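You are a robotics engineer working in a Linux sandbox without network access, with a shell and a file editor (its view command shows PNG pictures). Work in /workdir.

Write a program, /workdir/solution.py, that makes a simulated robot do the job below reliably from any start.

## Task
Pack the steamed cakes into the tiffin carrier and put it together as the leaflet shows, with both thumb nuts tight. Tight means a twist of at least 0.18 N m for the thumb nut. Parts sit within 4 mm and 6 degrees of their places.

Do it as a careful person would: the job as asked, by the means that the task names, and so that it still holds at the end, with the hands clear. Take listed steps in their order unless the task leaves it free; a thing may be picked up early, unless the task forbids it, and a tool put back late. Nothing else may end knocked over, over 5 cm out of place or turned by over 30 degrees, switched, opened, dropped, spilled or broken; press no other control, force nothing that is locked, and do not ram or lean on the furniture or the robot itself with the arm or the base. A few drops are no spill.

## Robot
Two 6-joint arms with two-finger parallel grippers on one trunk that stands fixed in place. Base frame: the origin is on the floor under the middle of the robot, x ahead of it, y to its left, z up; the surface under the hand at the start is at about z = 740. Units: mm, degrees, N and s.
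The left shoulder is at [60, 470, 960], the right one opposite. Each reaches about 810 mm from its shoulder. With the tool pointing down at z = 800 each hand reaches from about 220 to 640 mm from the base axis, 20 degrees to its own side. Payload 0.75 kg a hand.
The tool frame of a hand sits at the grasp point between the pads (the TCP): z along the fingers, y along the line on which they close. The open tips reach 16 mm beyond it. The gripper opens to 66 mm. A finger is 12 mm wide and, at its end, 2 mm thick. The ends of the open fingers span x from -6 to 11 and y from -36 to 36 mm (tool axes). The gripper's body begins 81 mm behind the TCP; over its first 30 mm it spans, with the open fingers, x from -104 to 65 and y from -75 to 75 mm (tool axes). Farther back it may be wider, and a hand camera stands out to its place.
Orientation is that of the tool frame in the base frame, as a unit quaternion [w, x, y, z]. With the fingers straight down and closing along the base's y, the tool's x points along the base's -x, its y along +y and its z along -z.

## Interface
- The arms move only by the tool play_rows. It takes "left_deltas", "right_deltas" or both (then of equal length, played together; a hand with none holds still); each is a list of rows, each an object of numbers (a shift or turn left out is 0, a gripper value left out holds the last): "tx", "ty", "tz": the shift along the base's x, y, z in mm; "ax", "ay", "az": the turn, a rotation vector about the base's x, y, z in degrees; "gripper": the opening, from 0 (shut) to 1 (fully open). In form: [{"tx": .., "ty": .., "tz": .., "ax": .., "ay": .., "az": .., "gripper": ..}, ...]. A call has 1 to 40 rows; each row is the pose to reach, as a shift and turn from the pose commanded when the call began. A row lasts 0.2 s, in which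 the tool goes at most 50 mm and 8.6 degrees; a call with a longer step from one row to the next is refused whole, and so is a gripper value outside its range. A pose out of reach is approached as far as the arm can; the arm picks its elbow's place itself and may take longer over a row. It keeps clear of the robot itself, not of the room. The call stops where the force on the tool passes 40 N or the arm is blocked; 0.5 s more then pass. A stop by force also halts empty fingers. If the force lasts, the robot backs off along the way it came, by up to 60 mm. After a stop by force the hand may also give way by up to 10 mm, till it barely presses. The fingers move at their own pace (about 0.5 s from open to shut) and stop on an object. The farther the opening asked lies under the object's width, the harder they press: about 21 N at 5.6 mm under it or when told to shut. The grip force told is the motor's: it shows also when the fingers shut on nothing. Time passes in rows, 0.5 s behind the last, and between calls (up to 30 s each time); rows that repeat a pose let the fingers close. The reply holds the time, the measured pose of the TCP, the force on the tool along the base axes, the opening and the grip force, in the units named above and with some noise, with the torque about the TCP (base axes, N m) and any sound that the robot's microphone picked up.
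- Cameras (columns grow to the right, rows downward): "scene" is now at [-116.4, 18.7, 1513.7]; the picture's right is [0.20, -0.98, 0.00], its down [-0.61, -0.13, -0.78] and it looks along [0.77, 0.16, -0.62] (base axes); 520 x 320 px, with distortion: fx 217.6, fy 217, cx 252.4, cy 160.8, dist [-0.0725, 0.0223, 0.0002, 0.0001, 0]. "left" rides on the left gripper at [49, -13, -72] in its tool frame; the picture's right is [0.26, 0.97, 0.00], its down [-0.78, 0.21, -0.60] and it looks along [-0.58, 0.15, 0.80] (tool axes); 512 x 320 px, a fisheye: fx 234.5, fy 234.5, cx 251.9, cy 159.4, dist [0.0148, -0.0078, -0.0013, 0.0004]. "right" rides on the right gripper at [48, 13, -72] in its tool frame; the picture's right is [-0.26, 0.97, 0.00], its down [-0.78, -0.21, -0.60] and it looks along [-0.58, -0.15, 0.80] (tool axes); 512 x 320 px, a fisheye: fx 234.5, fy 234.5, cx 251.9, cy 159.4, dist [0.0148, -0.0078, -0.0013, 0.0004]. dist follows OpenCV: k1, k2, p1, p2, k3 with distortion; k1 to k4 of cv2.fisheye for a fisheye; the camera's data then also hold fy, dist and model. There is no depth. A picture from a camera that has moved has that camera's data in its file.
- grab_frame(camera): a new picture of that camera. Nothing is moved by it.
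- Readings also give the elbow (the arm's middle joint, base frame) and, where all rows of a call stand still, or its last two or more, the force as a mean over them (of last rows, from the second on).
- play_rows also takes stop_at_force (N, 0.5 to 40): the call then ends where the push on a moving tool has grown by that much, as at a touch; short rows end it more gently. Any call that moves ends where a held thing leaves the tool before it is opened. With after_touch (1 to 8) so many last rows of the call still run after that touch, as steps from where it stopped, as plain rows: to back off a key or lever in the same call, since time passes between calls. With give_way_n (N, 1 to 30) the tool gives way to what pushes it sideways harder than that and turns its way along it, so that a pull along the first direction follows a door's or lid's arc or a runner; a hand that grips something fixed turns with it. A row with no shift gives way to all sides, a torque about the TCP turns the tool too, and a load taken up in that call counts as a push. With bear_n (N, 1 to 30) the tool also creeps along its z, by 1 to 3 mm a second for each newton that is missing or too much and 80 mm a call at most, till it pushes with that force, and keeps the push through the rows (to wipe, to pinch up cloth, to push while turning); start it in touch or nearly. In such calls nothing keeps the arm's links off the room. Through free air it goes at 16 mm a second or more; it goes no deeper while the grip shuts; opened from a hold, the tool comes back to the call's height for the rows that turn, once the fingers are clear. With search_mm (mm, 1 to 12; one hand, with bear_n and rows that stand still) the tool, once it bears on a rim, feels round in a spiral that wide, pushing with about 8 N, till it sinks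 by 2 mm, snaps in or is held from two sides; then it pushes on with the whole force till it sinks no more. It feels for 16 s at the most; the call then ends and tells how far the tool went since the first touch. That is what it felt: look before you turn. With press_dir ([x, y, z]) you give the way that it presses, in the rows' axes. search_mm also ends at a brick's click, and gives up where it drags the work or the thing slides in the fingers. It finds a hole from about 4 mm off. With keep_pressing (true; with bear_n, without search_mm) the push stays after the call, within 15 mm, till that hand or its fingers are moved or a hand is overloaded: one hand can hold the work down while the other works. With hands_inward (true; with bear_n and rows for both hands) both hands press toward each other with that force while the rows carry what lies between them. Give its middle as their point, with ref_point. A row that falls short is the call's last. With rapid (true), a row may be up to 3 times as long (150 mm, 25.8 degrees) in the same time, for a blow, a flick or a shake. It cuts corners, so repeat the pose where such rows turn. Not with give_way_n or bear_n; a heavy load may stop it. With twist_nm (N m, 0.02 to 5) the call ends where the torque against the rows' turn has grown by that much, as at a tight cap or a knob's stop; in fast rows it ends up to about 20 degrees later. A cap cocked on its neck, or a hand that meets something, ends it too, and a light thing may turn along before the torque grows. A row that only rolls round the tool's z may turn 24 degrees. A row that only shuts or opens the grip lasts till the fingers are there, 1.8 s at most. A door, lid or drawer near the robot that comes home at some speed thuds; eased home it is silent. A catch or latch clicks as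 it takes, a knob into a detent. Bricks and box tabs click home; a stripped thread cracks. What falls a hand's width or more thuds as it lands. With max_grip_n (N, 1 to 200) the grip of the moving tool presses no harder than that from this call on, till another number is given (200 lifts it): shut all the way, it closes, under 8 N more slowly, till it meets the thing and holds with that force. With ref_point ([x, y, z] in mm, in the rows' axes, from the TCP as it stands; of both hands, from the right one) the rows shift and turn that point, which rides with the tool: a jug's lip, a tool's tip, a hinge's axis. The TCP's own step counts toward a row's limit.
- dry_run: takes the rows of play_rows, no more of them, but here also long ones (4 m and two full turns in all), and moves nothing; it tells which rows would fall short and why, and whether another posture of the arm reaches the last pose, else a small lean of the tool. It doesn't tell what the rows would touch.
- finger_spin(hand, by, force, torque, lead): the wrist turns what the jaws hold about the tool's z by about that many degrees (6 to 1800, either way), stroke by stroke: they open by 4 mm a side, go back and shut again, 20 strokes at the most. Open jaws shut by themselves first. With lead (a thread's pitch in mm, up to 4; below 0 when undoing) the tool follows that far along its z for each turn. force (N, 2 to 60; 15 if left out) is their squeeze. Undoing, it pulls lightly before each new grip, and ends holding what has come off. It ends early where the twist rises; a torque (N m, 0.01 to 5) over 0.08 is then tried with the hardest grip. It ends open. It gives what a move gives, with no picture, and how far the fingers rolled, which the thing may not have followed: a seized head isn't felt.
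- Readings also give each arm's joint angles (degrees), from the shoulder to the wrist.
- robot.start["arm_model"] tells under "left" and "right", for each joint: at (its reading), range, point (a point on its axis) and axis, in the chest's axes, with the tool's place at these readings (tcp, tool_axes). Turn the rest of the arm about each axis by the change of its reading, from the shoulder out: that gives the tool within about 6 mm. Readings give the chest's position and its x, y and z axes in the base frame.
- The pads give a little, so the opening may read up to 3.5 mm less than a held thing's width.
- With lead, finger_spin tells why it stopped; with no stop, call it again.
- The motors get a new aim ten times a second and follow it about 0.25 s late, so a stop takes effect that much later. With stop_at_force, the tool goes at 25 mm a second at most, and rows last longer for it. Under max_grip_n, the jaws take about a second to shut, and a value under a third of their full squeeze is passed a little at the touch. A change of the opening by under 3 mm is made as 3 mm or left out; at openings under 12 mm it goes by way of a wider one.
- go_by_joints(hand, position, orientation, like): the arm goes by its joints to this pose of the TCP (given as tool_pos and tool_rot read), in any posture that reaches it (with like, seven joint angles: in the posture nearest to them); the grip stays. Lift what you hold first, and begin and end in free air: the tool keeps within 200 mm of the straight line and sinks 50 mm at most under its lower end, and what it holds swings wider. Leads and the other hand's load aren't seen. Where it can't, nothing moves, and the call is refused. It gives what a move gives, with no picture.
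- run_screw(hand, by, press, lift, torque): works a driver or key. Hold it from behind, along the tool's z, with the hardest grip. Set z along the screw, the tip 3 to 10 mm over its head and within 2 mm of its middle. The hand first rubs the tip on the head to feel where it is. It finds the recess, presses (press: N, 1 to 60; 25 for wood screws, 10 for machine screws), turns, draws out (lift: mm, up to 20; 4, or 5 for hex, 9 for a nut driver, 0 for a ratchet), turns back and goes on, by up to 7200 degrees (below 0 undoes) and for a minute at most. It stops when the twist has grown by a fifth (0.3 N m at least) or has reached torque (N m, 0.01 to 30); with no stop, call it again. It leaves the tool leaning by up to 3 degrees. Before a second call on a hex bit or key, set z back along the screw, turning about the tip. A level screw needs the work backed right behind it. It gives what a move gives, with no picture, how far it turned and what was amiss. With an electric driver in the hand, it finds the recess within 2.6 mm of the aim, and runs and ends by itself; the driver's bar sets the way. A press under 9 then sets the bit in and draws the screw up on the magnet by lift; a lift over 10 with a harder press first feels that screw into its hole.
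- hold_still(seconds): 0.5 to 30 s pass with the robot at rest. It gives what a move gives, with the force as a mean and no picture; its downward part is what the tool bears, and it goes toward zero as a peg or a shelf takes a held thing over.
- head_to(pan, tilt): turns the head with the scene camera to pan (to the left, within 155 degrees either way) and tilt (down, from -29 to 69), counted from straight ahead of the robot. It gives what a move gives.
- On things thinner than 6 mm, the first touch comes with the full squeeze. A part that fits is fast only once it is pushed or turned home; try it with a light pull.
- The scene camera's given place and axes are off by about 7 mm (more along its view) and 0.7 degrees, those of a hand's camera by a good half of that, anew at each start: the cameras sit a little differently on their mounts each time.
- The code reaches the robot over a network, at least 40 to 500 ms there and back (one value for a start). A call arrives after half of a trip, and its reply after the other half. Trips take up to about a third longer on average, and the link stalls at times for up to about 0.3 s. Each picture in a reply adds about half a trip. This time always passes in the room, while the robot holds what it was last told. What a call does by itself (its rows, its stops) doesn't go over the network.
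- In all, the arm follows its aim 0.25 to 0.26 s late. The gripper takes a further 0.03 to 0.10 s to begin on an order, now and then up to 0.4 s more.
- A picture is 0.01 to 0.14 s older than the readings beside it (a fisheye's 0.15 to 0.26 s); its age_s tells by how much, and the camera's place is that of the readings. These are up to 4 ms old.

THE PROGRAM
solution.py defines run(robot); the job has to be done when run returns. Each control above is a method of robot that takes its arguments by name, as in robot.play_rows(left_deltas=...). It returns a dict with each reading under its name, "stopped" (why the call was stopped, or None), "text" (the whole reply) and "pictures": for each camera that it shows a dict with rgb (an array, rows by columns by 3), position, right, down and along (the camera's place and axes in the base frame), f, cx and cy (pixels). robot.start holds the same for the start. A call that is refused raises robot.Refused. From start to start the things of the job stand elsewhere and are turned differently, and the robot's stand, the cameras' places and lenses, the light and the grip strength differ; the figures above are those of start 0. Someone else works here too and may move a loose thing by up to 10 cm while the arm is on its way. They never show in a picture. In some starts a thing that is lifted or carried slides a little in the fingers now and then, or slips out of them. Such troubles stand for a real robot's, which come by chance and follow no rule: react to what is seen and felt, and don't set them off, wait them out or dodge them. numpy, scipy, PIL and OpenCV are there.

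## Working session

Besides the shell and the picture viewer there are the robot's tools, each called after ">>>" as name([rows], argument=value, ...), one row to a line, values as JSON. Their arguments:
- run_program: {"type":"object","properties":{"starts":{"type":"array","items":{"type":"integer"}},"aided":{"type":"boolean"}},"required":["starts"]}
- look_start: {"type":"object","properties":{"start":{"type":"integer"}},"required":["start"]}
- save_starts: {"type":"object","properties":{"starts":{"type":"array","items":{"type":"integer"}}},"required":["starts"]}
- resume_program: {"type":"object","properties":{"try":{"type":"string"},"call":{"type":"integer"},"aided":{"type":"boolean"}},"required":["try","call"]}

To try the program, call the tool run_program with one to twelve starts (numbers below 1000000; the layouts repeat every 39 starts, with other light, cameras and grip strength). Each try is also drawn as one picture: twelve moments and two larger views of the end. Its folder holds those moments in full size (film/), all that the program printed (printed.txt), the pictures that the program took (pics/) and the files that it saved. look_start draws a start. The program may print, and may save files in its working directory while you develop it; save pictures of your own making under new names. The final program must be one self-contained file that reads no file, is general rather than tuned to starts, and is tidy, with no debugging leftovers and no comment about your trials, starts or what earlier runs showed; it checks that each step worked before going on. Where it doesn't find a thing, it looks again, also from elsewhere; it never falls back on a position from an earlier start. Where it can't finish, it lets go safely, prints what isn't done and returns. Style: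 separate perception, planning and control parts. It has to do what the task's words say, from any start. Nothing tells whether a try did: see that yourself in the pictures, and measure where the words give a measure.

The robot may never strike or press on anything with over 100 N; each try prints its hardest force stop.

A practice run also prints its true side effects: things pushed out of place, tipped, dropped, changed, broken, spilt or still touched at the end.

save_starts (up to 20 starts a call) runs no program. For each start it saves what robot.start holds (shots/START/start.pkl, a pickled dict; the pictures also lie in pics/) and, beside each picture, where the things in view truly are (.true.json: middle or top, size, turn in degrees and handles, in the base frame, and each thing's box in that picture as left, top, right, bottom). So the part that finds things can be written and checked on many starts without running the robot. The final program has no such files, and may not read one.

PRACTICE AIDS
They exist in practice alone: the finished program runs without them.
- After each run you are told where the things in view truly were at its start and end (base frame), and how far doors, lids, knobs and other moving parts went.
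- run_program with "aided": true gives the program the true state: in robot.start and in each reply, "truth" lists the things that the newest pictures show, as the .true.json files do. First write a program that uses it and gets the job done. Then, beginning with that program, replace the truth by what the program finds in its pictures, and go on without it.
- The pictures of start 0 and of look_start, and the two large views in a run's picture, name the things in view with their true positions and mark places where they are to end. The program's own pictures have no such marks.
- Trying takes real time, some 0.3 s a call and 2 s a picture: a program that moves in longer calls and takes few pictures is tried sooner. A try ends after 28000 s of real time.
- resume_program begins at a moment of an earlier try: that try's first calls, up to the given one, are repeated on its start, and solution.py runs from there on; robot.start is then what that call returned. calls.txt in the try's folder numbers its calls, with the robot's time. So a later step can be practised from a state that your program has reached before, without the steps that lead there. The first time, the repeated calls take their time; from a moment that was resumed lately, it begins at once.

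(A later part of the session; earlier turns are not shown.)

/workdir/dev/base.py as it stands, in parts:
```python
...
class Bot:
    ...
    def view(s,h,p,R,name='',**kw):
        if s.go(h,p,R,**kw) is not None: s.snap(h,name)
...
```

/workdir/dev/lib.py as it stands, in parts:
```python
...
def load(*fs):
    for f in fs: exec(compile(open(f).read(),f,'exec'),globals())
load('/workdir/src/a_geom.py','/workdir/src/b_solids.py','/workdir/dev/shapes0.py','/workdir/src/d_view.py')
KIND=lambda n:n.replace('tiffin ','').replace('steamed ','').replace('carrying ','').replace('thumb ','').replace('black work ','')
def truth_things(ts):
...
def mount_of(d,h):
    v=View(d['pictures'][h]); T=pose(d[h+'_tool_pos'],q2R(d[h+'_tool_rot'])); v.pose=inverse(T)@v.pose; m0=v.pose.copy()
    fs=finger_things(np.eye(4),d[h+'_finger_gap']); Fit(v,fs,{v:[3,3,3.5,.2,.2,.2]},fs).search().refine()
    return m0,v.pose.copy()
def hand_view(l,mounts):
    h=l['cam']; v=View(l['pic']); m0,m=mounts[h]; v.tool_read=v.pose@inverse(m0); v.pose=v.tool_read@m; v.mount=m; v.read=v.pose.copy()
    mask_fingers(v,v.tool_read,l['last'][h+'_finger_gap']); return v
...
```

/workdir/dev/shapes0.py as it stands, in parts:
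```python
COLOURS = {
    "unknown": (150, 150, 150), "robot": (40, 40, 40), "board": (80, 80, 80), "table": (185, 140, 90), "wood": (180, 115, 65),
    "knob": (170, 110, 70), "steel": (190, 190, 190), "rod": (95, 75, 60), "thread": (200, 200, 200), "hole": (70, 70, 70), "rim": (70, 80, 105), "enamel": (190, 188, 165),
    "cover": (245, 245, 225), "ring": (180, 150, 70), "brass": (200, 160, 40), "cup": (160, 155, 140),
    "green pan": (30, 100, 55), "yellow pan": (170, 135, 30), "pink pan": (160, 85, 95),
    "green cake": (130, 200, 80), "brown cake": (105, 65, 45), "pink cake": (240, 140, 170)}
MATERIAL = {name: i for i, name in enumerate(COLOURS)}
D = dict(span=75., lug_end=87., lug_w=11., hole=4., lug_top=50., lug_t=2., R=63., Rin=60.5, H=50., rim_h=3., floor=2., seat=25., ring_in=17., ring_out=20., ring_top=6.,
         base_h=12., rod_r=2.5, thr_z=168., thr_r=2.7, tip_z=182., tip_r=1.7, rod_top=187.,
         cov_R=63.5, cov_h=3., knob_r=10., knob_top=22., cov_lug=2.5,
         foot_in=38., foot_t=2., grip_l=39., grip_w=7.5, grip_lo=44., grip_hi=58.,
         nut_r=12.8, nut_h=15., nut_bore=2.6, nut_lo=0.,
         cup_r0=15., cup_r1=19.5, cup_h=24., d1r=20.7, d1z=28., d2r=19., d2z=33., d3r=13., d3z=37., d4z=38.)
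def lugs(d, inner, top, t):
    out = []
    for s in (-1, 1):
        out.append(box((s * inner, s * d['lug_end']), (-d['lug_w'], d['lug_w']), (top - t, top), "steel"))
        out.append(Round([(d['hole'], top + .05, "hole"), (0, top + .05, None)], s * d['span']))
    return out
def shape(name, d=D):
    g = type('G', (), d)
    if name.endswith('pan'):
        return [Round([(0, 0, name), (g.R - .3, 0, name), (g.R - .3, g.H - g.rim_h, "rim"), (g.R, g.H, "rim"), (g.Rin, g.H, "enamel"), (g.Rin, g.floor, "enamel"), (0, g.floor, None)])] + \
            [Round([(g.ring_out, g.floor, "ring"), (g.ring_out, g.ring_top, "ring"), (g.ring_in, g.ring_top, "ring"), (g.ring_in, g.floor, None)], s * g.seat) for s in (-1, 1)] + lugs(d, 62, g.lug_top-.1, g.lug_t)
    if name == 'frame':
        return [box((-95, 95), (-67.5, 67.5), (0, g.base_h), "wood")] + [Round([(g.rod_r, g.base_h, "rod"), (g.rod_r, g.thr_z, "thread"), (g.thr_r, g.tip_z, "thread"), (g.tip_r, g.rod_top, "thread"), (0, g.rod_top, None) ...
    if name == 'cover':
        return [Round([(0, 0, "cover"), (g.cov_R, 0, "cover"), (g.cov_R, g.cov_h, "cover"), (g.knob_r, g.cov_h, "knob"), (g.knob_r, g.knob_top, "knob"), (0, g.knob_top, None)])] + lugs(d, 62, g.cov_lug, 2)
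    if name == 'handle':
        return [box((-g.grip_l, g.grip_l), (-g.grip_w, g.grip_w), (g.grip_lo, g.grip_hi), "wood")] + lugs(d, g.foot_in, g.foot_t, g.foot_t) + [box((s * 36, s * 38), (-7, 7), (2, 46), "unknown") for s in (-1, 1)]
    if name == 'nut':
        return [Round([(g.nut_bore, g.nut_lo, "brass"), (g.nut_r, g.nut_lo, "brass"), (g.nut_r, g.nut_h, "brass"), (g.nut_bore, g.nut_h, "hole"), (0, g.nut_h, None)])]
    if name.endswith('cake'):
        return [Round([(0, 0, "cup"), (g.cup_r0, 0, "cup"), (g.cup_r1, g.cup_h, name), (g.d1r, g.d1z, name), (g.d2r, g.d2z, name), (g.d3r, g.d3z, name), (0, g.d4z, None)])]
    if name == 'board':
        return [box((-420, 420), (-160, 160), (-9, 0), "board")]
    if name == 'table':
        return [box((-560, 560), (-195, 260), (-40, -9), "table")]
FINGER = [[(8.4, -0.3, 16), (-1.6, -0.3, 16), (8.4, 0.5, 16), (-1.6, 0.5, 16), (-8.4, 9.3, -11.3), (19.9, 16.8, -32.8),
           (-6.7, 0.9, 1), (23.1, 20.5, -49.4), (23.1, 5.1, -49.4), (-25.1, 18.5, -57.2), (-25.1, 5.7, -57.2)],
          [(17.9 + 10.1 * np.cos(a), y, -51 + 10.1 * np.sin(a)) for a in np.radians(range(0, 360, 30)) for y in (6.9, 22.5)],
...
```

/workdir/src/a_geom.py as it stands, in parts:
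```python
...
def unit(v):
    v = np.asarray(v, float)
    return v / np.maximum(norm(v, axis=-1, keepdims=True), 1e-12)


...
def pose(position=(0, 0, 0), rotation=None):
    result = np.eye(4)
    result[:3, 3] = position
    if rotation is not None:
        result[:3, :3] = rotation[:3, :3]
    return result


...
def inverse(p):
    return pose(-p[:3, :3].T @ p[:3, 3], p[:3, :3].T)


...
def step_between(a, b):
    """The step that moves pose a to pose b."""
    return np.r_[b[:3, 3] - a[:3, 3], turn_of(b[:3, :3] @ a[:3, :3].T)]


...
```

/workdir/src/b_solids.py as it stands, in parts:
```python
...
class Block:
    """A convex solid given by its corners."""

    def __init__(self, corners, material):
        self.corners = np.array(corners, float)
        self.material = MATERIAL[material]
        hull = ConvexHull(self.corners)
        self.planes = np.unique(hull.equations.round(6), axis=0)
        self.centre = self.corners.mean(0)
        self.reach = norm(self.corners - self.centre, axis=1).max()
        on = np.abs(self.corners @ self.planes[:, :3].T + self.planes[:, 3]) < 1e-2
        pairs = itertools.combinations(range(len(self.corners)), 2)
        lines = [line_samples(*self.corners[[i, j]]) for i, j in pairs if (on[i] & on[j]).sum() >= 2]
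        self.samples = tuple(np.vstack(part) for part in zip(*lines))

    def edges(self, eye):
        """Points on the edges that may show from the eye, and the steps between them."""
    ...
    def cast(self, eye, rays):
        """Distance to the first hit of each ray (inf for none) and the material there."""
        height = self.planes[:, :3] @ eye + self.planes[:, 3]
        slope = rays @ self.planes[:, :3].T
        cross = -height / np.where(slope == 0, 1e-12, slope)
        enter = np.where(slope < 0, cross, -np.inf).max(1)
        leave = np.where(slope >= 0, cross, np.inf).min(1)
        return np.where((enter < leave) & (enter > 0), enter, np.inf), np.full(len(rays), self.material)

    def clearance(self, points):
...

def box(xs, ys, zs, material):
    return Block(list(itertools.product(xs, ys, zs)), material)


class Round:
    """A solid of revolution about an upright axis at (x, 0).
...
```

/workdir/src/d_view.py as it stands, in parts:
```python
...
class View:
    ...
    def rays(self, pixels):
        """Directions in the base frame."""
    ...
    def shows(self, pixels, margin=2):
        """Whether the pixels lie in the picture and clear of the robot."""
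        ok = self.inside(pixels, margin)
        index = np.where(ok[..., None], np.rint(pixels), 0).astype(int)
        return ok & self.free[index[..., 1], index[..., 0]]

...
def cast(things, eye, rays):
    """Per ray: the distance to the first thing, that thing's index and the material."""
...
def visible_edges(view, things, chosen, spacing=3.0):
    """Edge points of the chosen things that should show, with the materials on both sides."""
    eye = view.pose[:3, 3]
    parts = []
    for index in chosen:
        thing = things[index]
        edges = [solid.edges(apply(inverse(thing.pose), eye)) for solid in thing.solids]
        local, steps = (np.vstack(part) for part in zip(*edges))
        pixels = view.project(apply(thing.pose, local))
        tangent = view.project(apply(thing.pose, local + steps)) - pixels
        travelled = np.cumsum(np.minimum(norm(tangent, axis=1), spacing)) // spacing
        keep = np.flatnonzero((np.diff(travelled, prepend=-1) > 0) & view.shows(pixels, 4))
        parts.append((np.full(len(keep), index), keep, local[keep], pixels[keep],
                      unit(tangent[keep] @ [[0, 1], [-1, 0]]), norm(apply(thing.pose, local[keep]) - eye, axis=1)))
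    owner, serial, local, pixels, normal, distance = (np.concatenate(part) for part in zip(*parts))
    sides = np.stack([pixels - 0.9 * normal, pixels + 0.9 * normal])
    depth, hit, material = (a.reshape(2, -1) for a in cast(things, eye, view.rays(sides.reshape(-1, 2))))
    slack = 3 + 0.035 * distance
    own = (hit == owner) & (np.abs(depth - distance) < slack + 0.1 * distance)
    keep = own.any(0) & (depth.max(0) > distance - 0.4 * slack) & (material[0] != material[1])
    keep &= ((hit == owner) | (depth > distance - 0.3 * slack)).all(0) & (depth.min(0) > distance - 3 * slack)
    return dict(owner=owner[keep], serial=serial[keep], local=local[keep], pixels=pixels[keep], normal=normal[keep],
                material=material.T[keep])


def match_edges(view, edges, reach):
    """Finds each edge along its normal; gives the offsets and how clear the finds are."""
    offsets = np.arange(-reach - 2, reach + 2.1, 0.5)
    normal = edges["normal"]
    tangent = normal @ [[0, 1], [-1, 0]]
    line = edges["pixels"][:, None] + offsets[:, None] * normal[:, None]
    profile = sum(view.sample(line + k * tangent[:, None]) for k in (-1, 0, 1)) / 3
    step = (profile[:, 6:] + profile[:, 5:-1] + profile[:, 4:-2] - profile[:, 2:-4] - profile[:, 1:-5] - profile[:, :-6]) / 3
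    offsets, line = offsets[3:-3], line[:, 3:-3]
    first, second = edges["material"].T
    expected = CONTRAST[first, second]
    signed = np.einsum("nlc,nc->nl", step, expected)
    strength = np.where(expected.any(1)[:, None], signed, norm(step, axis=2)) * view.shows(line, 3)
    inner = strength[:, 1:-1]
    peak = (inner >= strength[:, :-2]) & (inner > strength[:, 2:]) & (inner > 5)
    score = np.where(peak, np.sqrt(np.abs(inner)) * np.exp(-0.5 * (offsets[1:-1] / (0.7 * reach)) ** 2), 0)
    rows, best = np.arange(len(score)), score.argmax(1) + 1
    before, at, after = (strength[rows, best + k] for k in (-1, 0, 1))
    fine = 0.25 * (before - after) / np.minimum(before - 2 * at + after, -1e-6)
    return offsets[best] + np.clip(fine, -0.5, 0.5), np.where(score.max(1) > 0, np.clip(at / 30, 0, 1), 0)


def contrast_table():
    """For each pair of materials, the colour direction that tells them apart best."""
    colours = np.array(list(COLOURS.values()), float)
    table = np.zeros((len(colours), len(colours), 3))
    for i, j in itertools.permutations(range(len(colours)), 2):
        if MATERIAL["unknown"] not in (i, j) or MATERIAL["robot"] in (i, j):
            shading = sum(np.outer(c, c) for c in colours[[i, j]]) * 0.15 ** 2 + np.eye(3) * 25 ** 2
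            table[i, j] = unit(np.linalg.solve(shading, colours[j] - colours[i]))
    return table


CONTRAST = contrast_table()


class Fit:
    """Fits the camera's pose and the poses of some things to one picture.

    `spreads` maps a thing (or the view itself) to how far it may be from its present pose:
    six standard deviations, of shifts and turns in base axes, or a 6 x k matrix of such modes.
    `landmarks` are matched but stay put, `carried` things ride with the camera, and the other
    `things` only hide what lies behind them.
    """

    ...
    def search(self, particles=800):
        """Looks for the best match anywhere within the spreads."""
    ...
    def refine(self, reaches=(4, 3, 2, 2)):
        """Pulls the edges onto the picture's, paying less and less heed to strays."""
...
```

View /workdir/v/a.png

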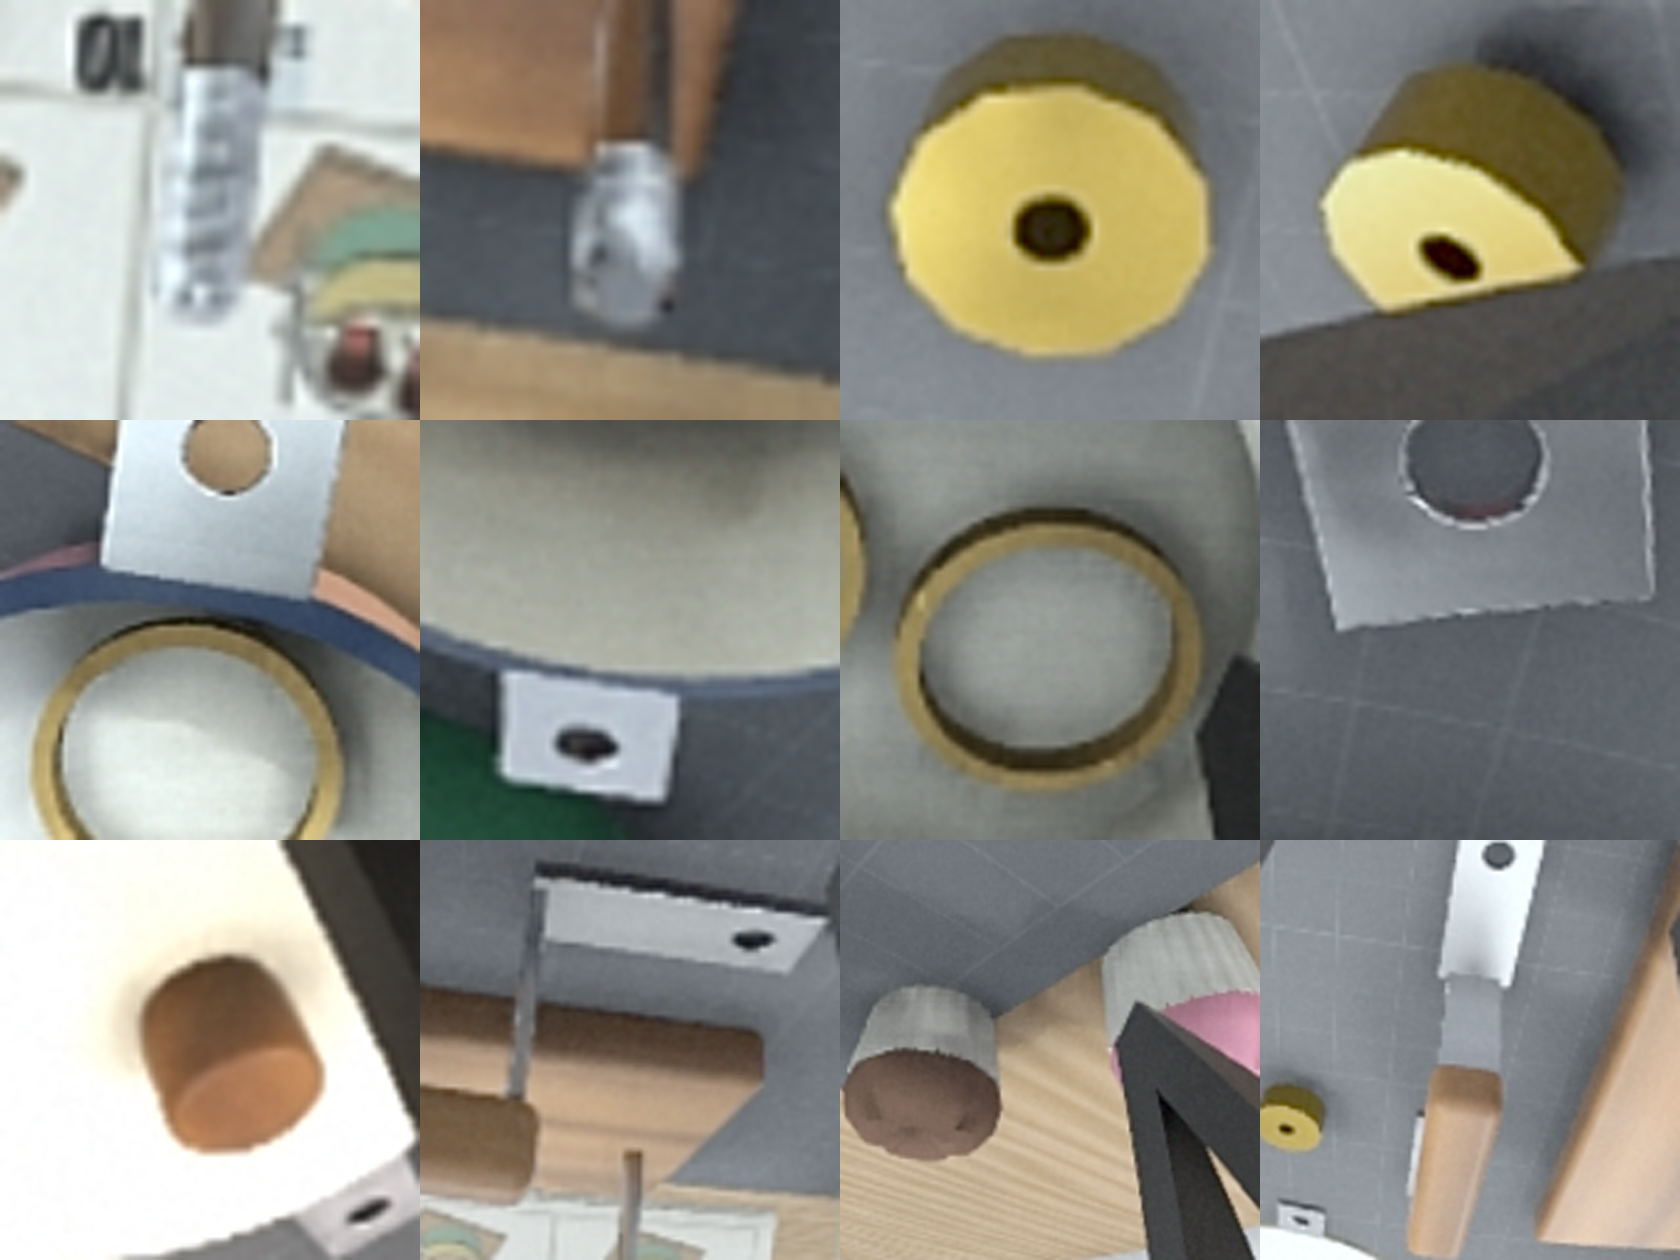

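```bash
cd /workdir; python3 - <<'E'
s=open('src/b_solids.py').read()
s=s.replace('''    """A convex solid given by its corners."""

    def __init__(self, corners, material):
        self.corners = np.array(corners, float)
        self.material = MATERIAL[material]
        hull = ConvexHull(self.corners)
        self.planes = np.unique(hull.equations.round(6), axis=0)
''','''    """A convex solid given by its corners; its top may be of another material than its sides."""

    def __init__(self, corners, material, top=None):
        self.corners = np.array(corners, float)
        self.planes = np.unique(ConvexHull(self.corners).equations.round(6), axis=0)
        self.materials = np.where(self.planes[:, 2] > 0.9, MATERIAL[top or material], MATERIAL[material])
''')
s=s.replace('''        enter = np.where(slope < 0, cross, -np.inf).max(1)
        leave = np.where(slope >= 0, cross, np.inf).min(1)
        return np.where((enter < leave) & (enter > 0), enter, np.inf), np.full(len(rays), self.material)
''','''        entries = np.where(slope < 0, cross, -np.inf)
        enter, leave = entries.max(1), np.where(slope >= 0, cross, np.inf).min(1)
        return np.where((enter < leave) & (enter > 0), enter, np.inf), self.materials[entries.argmax(1)]
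''')
s=s.replace('''def box(xs, ys, zs, material):
    return Block(list(itertools.product(xs, ys, zs)), material)''','''def box(xs, ys, zs, material, top=None):
    return Block(list(itertools.product(xs, ys, zs)), material, top)''')
open('src/b_solids.py','w').write(s)

s=open('src/d_view.py').read()
a=s.index('    sides = np.stack([pixels - 0.9'); b=s.index('def match_edges')
s=s[:a]+'''    probes = pixels + np.array([-0.9, 0.9, -3.2, 3.2])[:, None, None] * normal
    depth, hit, material = (a.reshape(4, -1) for a in cast(things, eye, view.rays(probes.reshape(-1, 2))))
    depth, mine, slack = depth[:2] - distance, hit[:2] == owner, 3 + 0.035 * distance
    keep = (mine & (np.abs(depth) < 3 * slack)).any(0) & (material[0] != material[1])
    keep &= (depth.max(0) > -0.4 * slack) & (mine | (depth > -0.3 * slack)).all(0) & (depth.min(0) > -3 * slack)
    shades = np.einsum("knc,nc->kn", MEAN_COLOUR[material], CONTRAST[material[0], material[1]])
    keep &= np.maximum(shades[0] - shades[2], shades[3] - shades[1]) <= 0.7 * (shades[1] - shades[0])
    return dict(owner=owner[keep], serial=serial[keep], local=local[keep], pixels=pixels[keep], normal=normal[keep],
                material=material[:2].T[keep])


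'''+s[b:]
a=s.index('def contrast_table'); b=s.index('class Fit')
s=s[:a]+'''def contrast_table():
    """For each pair of materials, the colour direction that tells them apart best."""
    scatter = [np.outer(colour, colour) * spread ** 2 + np.eye(3) * 14 ** 2 for *colour, spread in COLOURS.values()]
    table = np.zeros((len(scatter), len(scatter), 3))
    for i, j in itertools.permutations(range(len(scatter)), 2):
        if MATERIAL["unknown"] not in (i, j) or MATERIAL["robot"] in (i, j):
            both = scatter[i] + scatter[j]
            table[i, j] = unit(np.linalg.solve(0.25 * both + np.eye(3) * 15 ** 2, MEAN_COLOUR[j] - MEAN_COLOUR[i]))
    return table


MEAN_COLOUR = np.array(list(COLOURS.values()), float)[:, :3]
CONTRAST = contrast_table()


'''+s[b:]
open('src/d_view.py','w').write(s)

s=open('dev/shapes0.py').read()
fing=s[s.index('FINGER = '):]
s='''COLOURS = {
    "unknown": (150, 150, 150,.5), "robot": (40, 40, 40,.3), "board": (80, 80, 80,.2), "board side": (40,40,40,.4), "table": (185, 140, 90,.2), "wood": (180, 115, 65,.2), "wood side": (90,55,30,.5),
    "knob": (170, 110, 70,.3), "knob side": (120,75,45,.4), "steel": (190, 190, 190,.3), "steel side": (70,70,70,.5), "rod": (95, 75, 60,.3), "thread": (200, 200, 200,.3), "hole": (50, 50, 50,.4), "rim": (70, 80, 105,.4), "enamel": (190, 188, 165,.2),
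    "cover": (245, 245, 225,.1), "ring": (180, 150, 70,.2), "ring side": (80,65,25,.5), "brass": (200, 160, 40,.3), "brass side": (80,60,15,.5), "cup": (160, 155, 140,.3),
    "green pan": (30, 100, 55,.3), "yellow pan": (170, 135, 30,.3), "pink pan": (160, 85, 95,.3),
    "green cake": (130, 200, 80,.2), "brown cake": (105, 65, 45,.3), "pink cake": (240, 140, 170,.2)}
if os.path.exists('/workdir/dev/colours.json'): COLOURS.update(json.load(open('/workdir/dev/colours.json')))
MATERIAL = {name: i for i, name in enumerate(COLOURS)}
D = dict(span=76., lug_end=87., lug_w=11., hole=4.1, lug_top=50., lug_t=2., R=63., Rw=62.7, Rb=62.7, Rin=59.8, H=50., rim_h=2.5, rim_in=2., floor=3., seat=27., ring_in=20., ring_out=23., ring_top=8.,
         base_h=14., base_x=95., base_y=67.5, rod_r=2.9, thr_z=171., thr_r=3., tip_z=185.7, tip_r=2., rod_top=187.,
         cov_R=63.5, cov_h=2.5, knob_r=9.5, knob_top=22., cov_lug=2.5,
         foot_in=35.5, foot_t=2.5, grip_l=38., grip_w=8.5, grip_lo=43.5, grip_hi=58., up_w=7.,
         nut_r=12.8, nut_h=14.5, nut_bore=2.8, nut_lo=3.5,
         cup_r0=17.6, cup_r1=20.9, cup_h=23., d1r=21.3, d1z=26., d2r=20., d2z=32.3, d3r=16., d3z=36.4, d4z=38.)
def lugs(d, inner, top, t):
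    out = []
    for s in (-1, 1):
        out.append(box((s * inner, s * d['lug_end']), (-d['lug_w'], d['lug_w']), (top - t, top), "steel side", "steel"))
        out.append(Round([(d['hole'], top + .05, "hole"), (0, top + .05, None)], s * d['span']))
    return out
def shape(name, d=D):
    g = type('G', (), d)
    if name.endswith('pan'):
        return [Round([(0, 0, name), (g.Rb, 0, name), (g.Rw, g.H - g.rim_h, "rim"), (g.R, g.H, "rim"), (g.Rin, g.H, "rim"),(g.Rin, g.H-g.rim_in, "enamel"), (g.Rin, g.floor, "enamel"), (0, g.floor, None)])] + \\
            [Round([(g.ring_out, g.floor, "ring side"), (g.ring_out, g.ring_top, "ring"), (g.ring_in, g.ring_top, "ring side"), (g.ring_in, g.floor, None)], s * g.seat) for s in (-1, 1)] + lugs(d, 62, g.lug_top-.1, g.lug_t)
    if name == 'frame':
        return [box((-g.base_x, g.base_x), (-g.base_y, g.base_y), (0, g.base_h), "wood side", "wood")] + [Round([(g.rod_r, g.base_h, "rod"), (g.rod_r, g.thr_z, "thread"), (g.thr_r, g.tip_z, "thread"), (g.tip_r, g.rod_top, "thread"), (0, g.rod_top, None)], s * g.span) for s in (-1, 1)]
    if name == 'cover':
        return [Round([(0, 0, "cover"), (g.cov_R, 0, "cover"), (g.cov_R, g.cov_h, "cover"), (g.knob_r, g.cov_h, "knob side"), (g.knob_r, g.knob_top, "knob"), (0, g.knob_top, None)])] + lugs(d, 62, g.cov_lug-.1, 2)
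    if name == 'handle':
        return [box((-g.grip_l, g.grip_l), (-g.grip_w, g.grip_w), (g.grip_lo, g.grip_hi), "knob side", "knob")] + lugs(d, g.foot_in, g.foot_t, g.foot_t) + [box((s * 35.5, s * 37.5), (-g.up_w, g.up_w), (2, 46), "unknown") for s in (-1, 1)]
    if name == 'nut':
        return [Round([(g.nut_bore, g.nut_lo, "brass side"), (g.nut_r, g.nut_lo, "brass side"), (g.nut_r, g.nut_h, "brass"), (g.nut_bore, g.nut_h, "hole"), (0, g.nut_h, None)])]
    if name.endswith('cake'):
        return [Round([(0, 0, "cup"), (g.cup_r0, 0, "cup"), (g.cup_r1, g.cup_h, name), (g.d1r, g.d1z, name), (g.d2r, g.d2z, name), (g.d3r, g.d3z, name), (0, g.d4z, None)])]
    if name == 'board':
        return [box((-420, 420), (-160, 160), (-9, 0), "board side", "board")]
    if name == 'table':
        return [box((-560, 560), (-195, 260), (-40, -9), "table")]
'''+fing
open('dev/shapes0.py','w').write(s)
E
cat > dev/learncol.py <<'E'
import sys; sys.path.insert(0,'dev')
from lib import *
stats={k:[] for k in COLOURS}; errs=[]; boards=[]
def collect(v,th):
    g=np.dstack(np.meshgrid(np.arange(0,v.raw.shape[1],1.),np.arange(0,320,1.)))
    dep,own,mat=cast(th,v.pose[:3,3],v.rays(g.reshape(-1,2))); mat=mat.reshape(g.shape[:2]); ok=v.shows(g)
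    b=np.median(v.raw[(mat==MATERIAL['board'])&ok],0); boards.append(b); im=v.raw*80/b
    for k,i in MATERIAL.items():
        m=cv2.erode(((mat==i)&ok).astype(np.uint8),np.ones((3,3),np.uint8))>0
        if m.sum()>6 and k!='unknown': stats[k].append(np.median(im[m],0))
for s in range(39):
    d=pickle.load(open(f'shots/{s}/start.pkl','rb'))
    th=[t for t in truth_things(sum([json.load(open(f'shots/{s}/pics/000_{c}.true.json'))['things'] for c in('scene','left','right')],[])) if not t.tilted]
    for h in('left','right'):
        v=hand_view(dict(cam=h,pic=d['pictures'][h],last=d),{h:mount_of(d,h)})
        f=Fit(v,th,{v:[7,7,7,3,3,3.5]},[t for t in th if t.kind!='table']).search().refine((5,4,3,2))
        q=np.mean((f.weight>.3)&(abs(f.error)<1.2)); T=v.pose@inverse(v.mount); e=step_between(v.tool_read,T)
        w=(T[:3,3]-200*T[:3,2])-(v.tool_read[:3,3]-200*v.tool_read[:3,2])
        if s<12 or q<.65: print(s,h,np.round(e,1),'wrist',np.round(w,1),round(q,2))
        if q>.65: collect(v,th); errs.append(np.r_[e,w])
print(np.round(np.mean(errs,0),1),np.round(np.std(errs,0),1),np.round(np.abs(errs).max(0),1))
print('board',np.round(np.percentile(boards,[0,50,100],axis=0)))
st=pickle.load(open('shots/15/start.pkl','rb')); mounts={h:mount_of(st,h) for h in('left','right')}
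d=pickle.load(open('runs/005_start15/log.pkl','rb'))
for l,(h,_,_,T) in zip(d['log'],pickle.load(open('dev/poses005.pkl','rb'))):
    v=hand_view(l,mounts); v.pose=T@v.mount; collect(v,[t for t in truth_things(l['truth']) if not t.tilted])
out={}
for k,a in stats.items():
    if len(a)>3:
        a=np.array(a); m=np.median(a,0); lum=a@m/(m@m); r=a-lum[:,None]*m
        print(f'{k:12s} n={len(a):3d}',np.round(m),'lum',np.round(np.percentile(lum,[2,16,84,98]),2),'chroma sd',np.round(r.std(0),1)); out[k]=[*np.round(m).tolist(),round(float(lum.std()),2)]
json.dump(out,open('dev/colours_new.json','w'))
E
time python3 dev/learncol.py
```

```text
0 left [ 1.4 -1.2  1.   2.2 -4.3 -1.2] wrist [-13.7  -8.6   0.3] 0.88
0 right [-2.8  9.9  1.4  0.7 -2.2  8.2] wrist [-10.7   7.1   1.4] 0.91
1 left [ 0.3  6.9  1.1  1.1  2.1 -0.4] wrist [7.4 3.  0.8] 0.87
1 right [ 1.4 -2.1  1.5 -2.4 -0.2  1.5] wrist [0.6 6.3 1.3] 0.87
2 left [-2.5  4.1  0.5 -0.9  2.6  4.5] wrist [6.8 7.7 0.2] 0.9
2 right [ 0.3 -2.4  1.1 -2.3  1.4  1.1] wrist [5.1 5.7 0.8] 0.89
3 left [ -2.6 -11.4  -1.8   0.8  -6.1  -3. ] wrist [-24.  -13.6  -2.7] 0.88
3 right [ 5.3 -3.1  2.1 -2.1 -0.4 -2.6] wrist [4.2 4.1 1.9] 0.91
4 left [-1.6  1.9 -1.4  0.5  1.  -0.2] wrist [ 1.8  0.1 -1.5] 0.85
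4 right [ 3.4 -5.2  1.2 -2.6  1.3  1.3] wrist [7.6 4.1 0.7] 0.9
5 left [-0.8  1.9  2.3  0.3  0.8  2.9] wrist [2.3 1.1 2.2] 0.88
5 right [ 6.5 -1.1  0.9 -5.1 -3.4 -1.3] wrist [-5.  16.6 -0.4] 0.96
6 left [-3.9 -1.6  0.2 -1.2  0.2  0.7] wrist [-3.2  2.5  0.3] 0.9
6 right [ 0.4 -1.6  2.6  0.6  2.5  0.2] wrist [ 9.  -3.5  2.3] 0.88
7 left [-3.2 -6.5 -2.  -0.6 -2.8  1. ] wrist [-12.8  -4.3  -2.1] 0.86
7 right [-2.3  4.7 -1.5 -0.4 -1.4 -1.3] wrist [-7.3  6.1 -1.5] 0.9
8 left [ 2.5 -1.1 -2.   2.9 -3.6  1.9] wrist [ -9.7 -11.3  -2.6] 0.85
8 right [ 1.7 -2.   1.  -1.9 -0.2  3.1] wrist [0.7 4.8 0.8] 0.88
9 left [-5.7  2.7  3.9 -3.4  3.3 -0.3] wrist [ 5.9 14.7  3.2] 0.85
9 right [-5.7  9.4  1.7  1.7 -1.4 -0. ] wrist [-10.8   3.6   1.7] 0.89
10 left [ 1.9  5.1  0.7  3.1 -1.  -4.7] wrist [-2.4 -5.9  0.2] 0.88
10 right [ 5.2  3.1 -0.7 -3.4 -2.8 -1.8] wrist [-4.3 15.  -1.4] 0.82
11 left [-1.8 -1.4  1.  -0.7 -1.2 -0.7] wrist [-6.   1.2  1. ] 0.86
11 right [ 2.6  2.1 -0.  -2.9 -2.6  1.4] wrist [-6.7 12.1 -0.6] 0.87
[-1.2  0.1  0.7 -0.7 -0.1  0.2 -1.6  2.7  0.4] [3.2 5.1 1.5 1.9 2.2 2.5 7.9 6.4 1.4] [ 8.  16.4  4.9  5.1  6.1  8.2 24.1 16.6  4.1]
board [[ 68.  70.  71.]
 [106. 104. 104.]
 [141. 135. 135.]]
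board        n=101 [80. 80. 81.] lum [0.99 1.   1.   1.01] chroma sd [0.3 0.2 0.3]
table        n=101 [156. 129.  99.] lum [0.88 0.95 1.07 1.14] chroma sd [4.6 1.7 5.7]
wood         n= 80 [143. 101.  68.] lum [0.81 0.9  1.12 1.37] chroma sd [3.  1.2 4.9]
wood side    n= 77 [56. 38. 26.] lum [0.68 0.83 1.16 1.33] chroma sd [1.3 0.7 2. ]
knob         n= 88 [134.  96.  67.] lum [0.84 0.93 1.09 1.25] chroma sd [3.  1.3 4.5]
knob side    n= 84 [100.  69.  44.] lum [0.75 0.92 1.09 1.17] chroma sd [1.9 1.2 2.8]
steel        n= 99 [nan nan nan] lum [nan nan nan nan] chroma sd [nan nan nan]
rod          n= 55 [89. 71. 57.] lum [0.86 0.92 1.13 1.38] chroma sd [5.5 2.1 6.4]
thread       n= 41 [171. 173. 169.] lum [0.83 0.9  1.1  1.19] chroma sd [2.9 0.8 3.1]
hole         n= 63 [61. 60. 56.] lum [0.35 0.81 1.26 1.92] chroma sd [5.1 2.  5.5]
rim          n= 34 [85. 86. 93.] lum [0.69 0.88 1.21 1.96] chroma sd [3.7 1.5 4.2]
enamel       n= 98 [nan nan nan] lum [nan nan nan nan] chroma sd [nan nan nan]
cover        n= 86 [192. 193. 189.] lum [0.83 0.9  1.16 1.23] chroma sd [6.7 1.5 6.9]
ring         n=  7 [150. 126.  80.] lum [0.88 0.9  1.02 1.09] chroma sd [1.1 0.9 1.5]
ring side    n= 10 [76. 65. 38.] lum [0.86 0.86 1.27 1.46] chroma sd [1.7 1.1 3.2]
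brass        n= 83 [165. 131.  48.] lum [0.8  0.85 1.35 1.51] chroma sd [ 9.9  6.5 18.1]
brass side   n= 46 [48. 35.  9.] lum [0.69 0.88 1.17 1.47] chroma sd [1.5 1.5 3.1]
cup          n= 92 [nan nan nan] lum [nan nan nan nan] chroma sd [nan nan nan]
green pan    n= 61 [nan nan nan] lum [nan nan nan nan] chroma sd [nan nan nan]
yellow pan   n= 67 [112.  92.  38.] lum [0.77 0.89 1.12 1.25] chroma sd [1.2 1.  3.8]
pink pan     n= 65 [nan nan nan] lum [nan nan nan nan] chroma sd [nan nan nan]
green cake   n= 76 [122. 168.  87.] lum [0.83 0.95 1.04 1.09] chroma sd [1.6 2.2 2.3]
brown cake   n= 62 [nan nan nan] lum [nan nan nan nan] chroma sd [nan nan nan]
pink cake    n= 64 [183. 139. 153.] lum [0.89 0.94 1.06 1.16] chroma sd [10.3  6.8  6.3]
numpy/_core/fromnumeric.py:3860: RuntimeWarning: Mean of empty slice.
  return _methods._mean(a, axis=axis, dtype=dtype,
numpy/_core/_methods.py:136: RuntimeWarning: invalid value encountered in divide
  ret = um.true_divide(

real	0m40.473s
user	1m17.569s
sys	0m1.826s
```

```bash
cd /workdir; ls; ls dev src runs v | head -120; cat src/a_geom.py
```

```text
dev
pics
runs
shots
solution.py
src
start0
v
dev:
ba.py
base.py
colours_new.json
fitfinger.py
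fitfinger2.py
kin.py
learncol.py
lib.py
mont.py
poses005.pkl
shapes0.py
t1.py
up.py

runs:
002_start1
004_start0
005_start15
006_start15

src:
a_geom.py
b_solids.py
d_view.py

v:
a.png
b.png
c.png
m0.png
m1.png
m2.png
m3.png
"""Packs six steamed cakes into a tiffin carrier and assembles it as its leaflet shows.

Units are mm, degrees, N and s; a pose is a 4 x 4 matrix in the robot's base frame.
The parts, in order: geometry, shapes, perception, planning, control, the job.
"""
import itertools

import cv2
import numpy as np
from scipy.optimize import least_squares
from scipy.spatial import ConvexHull
from scipy.spatial.transform import Rotation

# ======================================================================================
# Geometry
# ======================================================================================

UP = np.array([0.0, 0.0, 1.0])
norm = np.linalg.norm


def unit(v):
    v = np.asarray(v, float)
    return v / np.maximum(norm(v, axis=-1, keepdims=True), 1e-12)


def turn(vector):
    """Rotation matrix of a rotation vector."""
    return Rotation.from_rotvec(np.radians(vector)).as_matrix()


def turn_of(matrix):
    """Rotation vector of a rotation matrix or pose."""
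    return np.degrees(Rotation.from_matrix(matrix[:3, :3]).as_rotvec())


def about_z(angle):
    c, s = np.cos(np.radians(angle)), np.sin(np.radians(angle))
    return np.array([[c, -s, 0], [s, c, 0], [0, 0, 1]])


def about_y(angle):
    c, s = np.cos(np.radians(angle)), np.sin(np.radians(angle))
    return np.array([[c, 0, s], [0, 1, 0], [-s, 0, c]])


def about_x(angle):
    c, s = np.cos(np.radians(angle)), np.sin(np.radians(angle))
    return np.array([[1, 0, 0], [0, c, -s], [0, s, c]])


def pose(position=(0, 0, 0), rotation=None):
    result = np.eye(4)
    result[:3, 3] = position
    if rotation is not None:
        result[:3, :3] = rotation[:3, :3]
    return result


def flat_pose(x, y, z, yaw=0.0):
    return pose((x, y, z), about_z(yaw))


def inverse(p):
    return pose(-p[:3, :3].T @ p[:3, 3], p[:3, :3].T)


def apply(p, points):
    return np.asarray(points) @ p[:3, :3].T + p[:3, 3]


def shifted(p, shift):
    return pose(p[:3, 3] + shift, p)


def raised(p, height):
    return shifted(p, height * UP)


def moved(p, step):
    """The pose shifted by step[:3] and turned about its own origin by step[3:]."""
    return pose(p[:3, 3] + step[:3], turn(step[3:]) @ p[:3, :3])


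def step_between(a, b):
    """The step that moves pose a to pose b."""
    return np.r_[b[:3, 3] - a[:3, 3], turn_of(b[:3, :3] @ a[:3, :3].T)]


def yaw_of(p):
    return np.degrees(np.arctan2(p[1, 0], p[0, 0]))


def tilt_of(p):
    return np.degrees(np.arccos(np.clip(p[2, 2], -1, 1)))


def wrap(angle, period=360.0):
    return (angle + period / 2) % period - period / 2


def heading(angle):
    return about_z(angle)[:, 0]


def bearing(vector):
    return np.degrees(np.arctan2(vector[1], vector[0]))


def swing(a, b):
    """The smallest rotation that takes direction a to direction b."""
    axis = np.cross(a, b)
    return turn(unit(axis) * np.degrees(np.arctan2(norm(axis), np.dot(a, b))))
```

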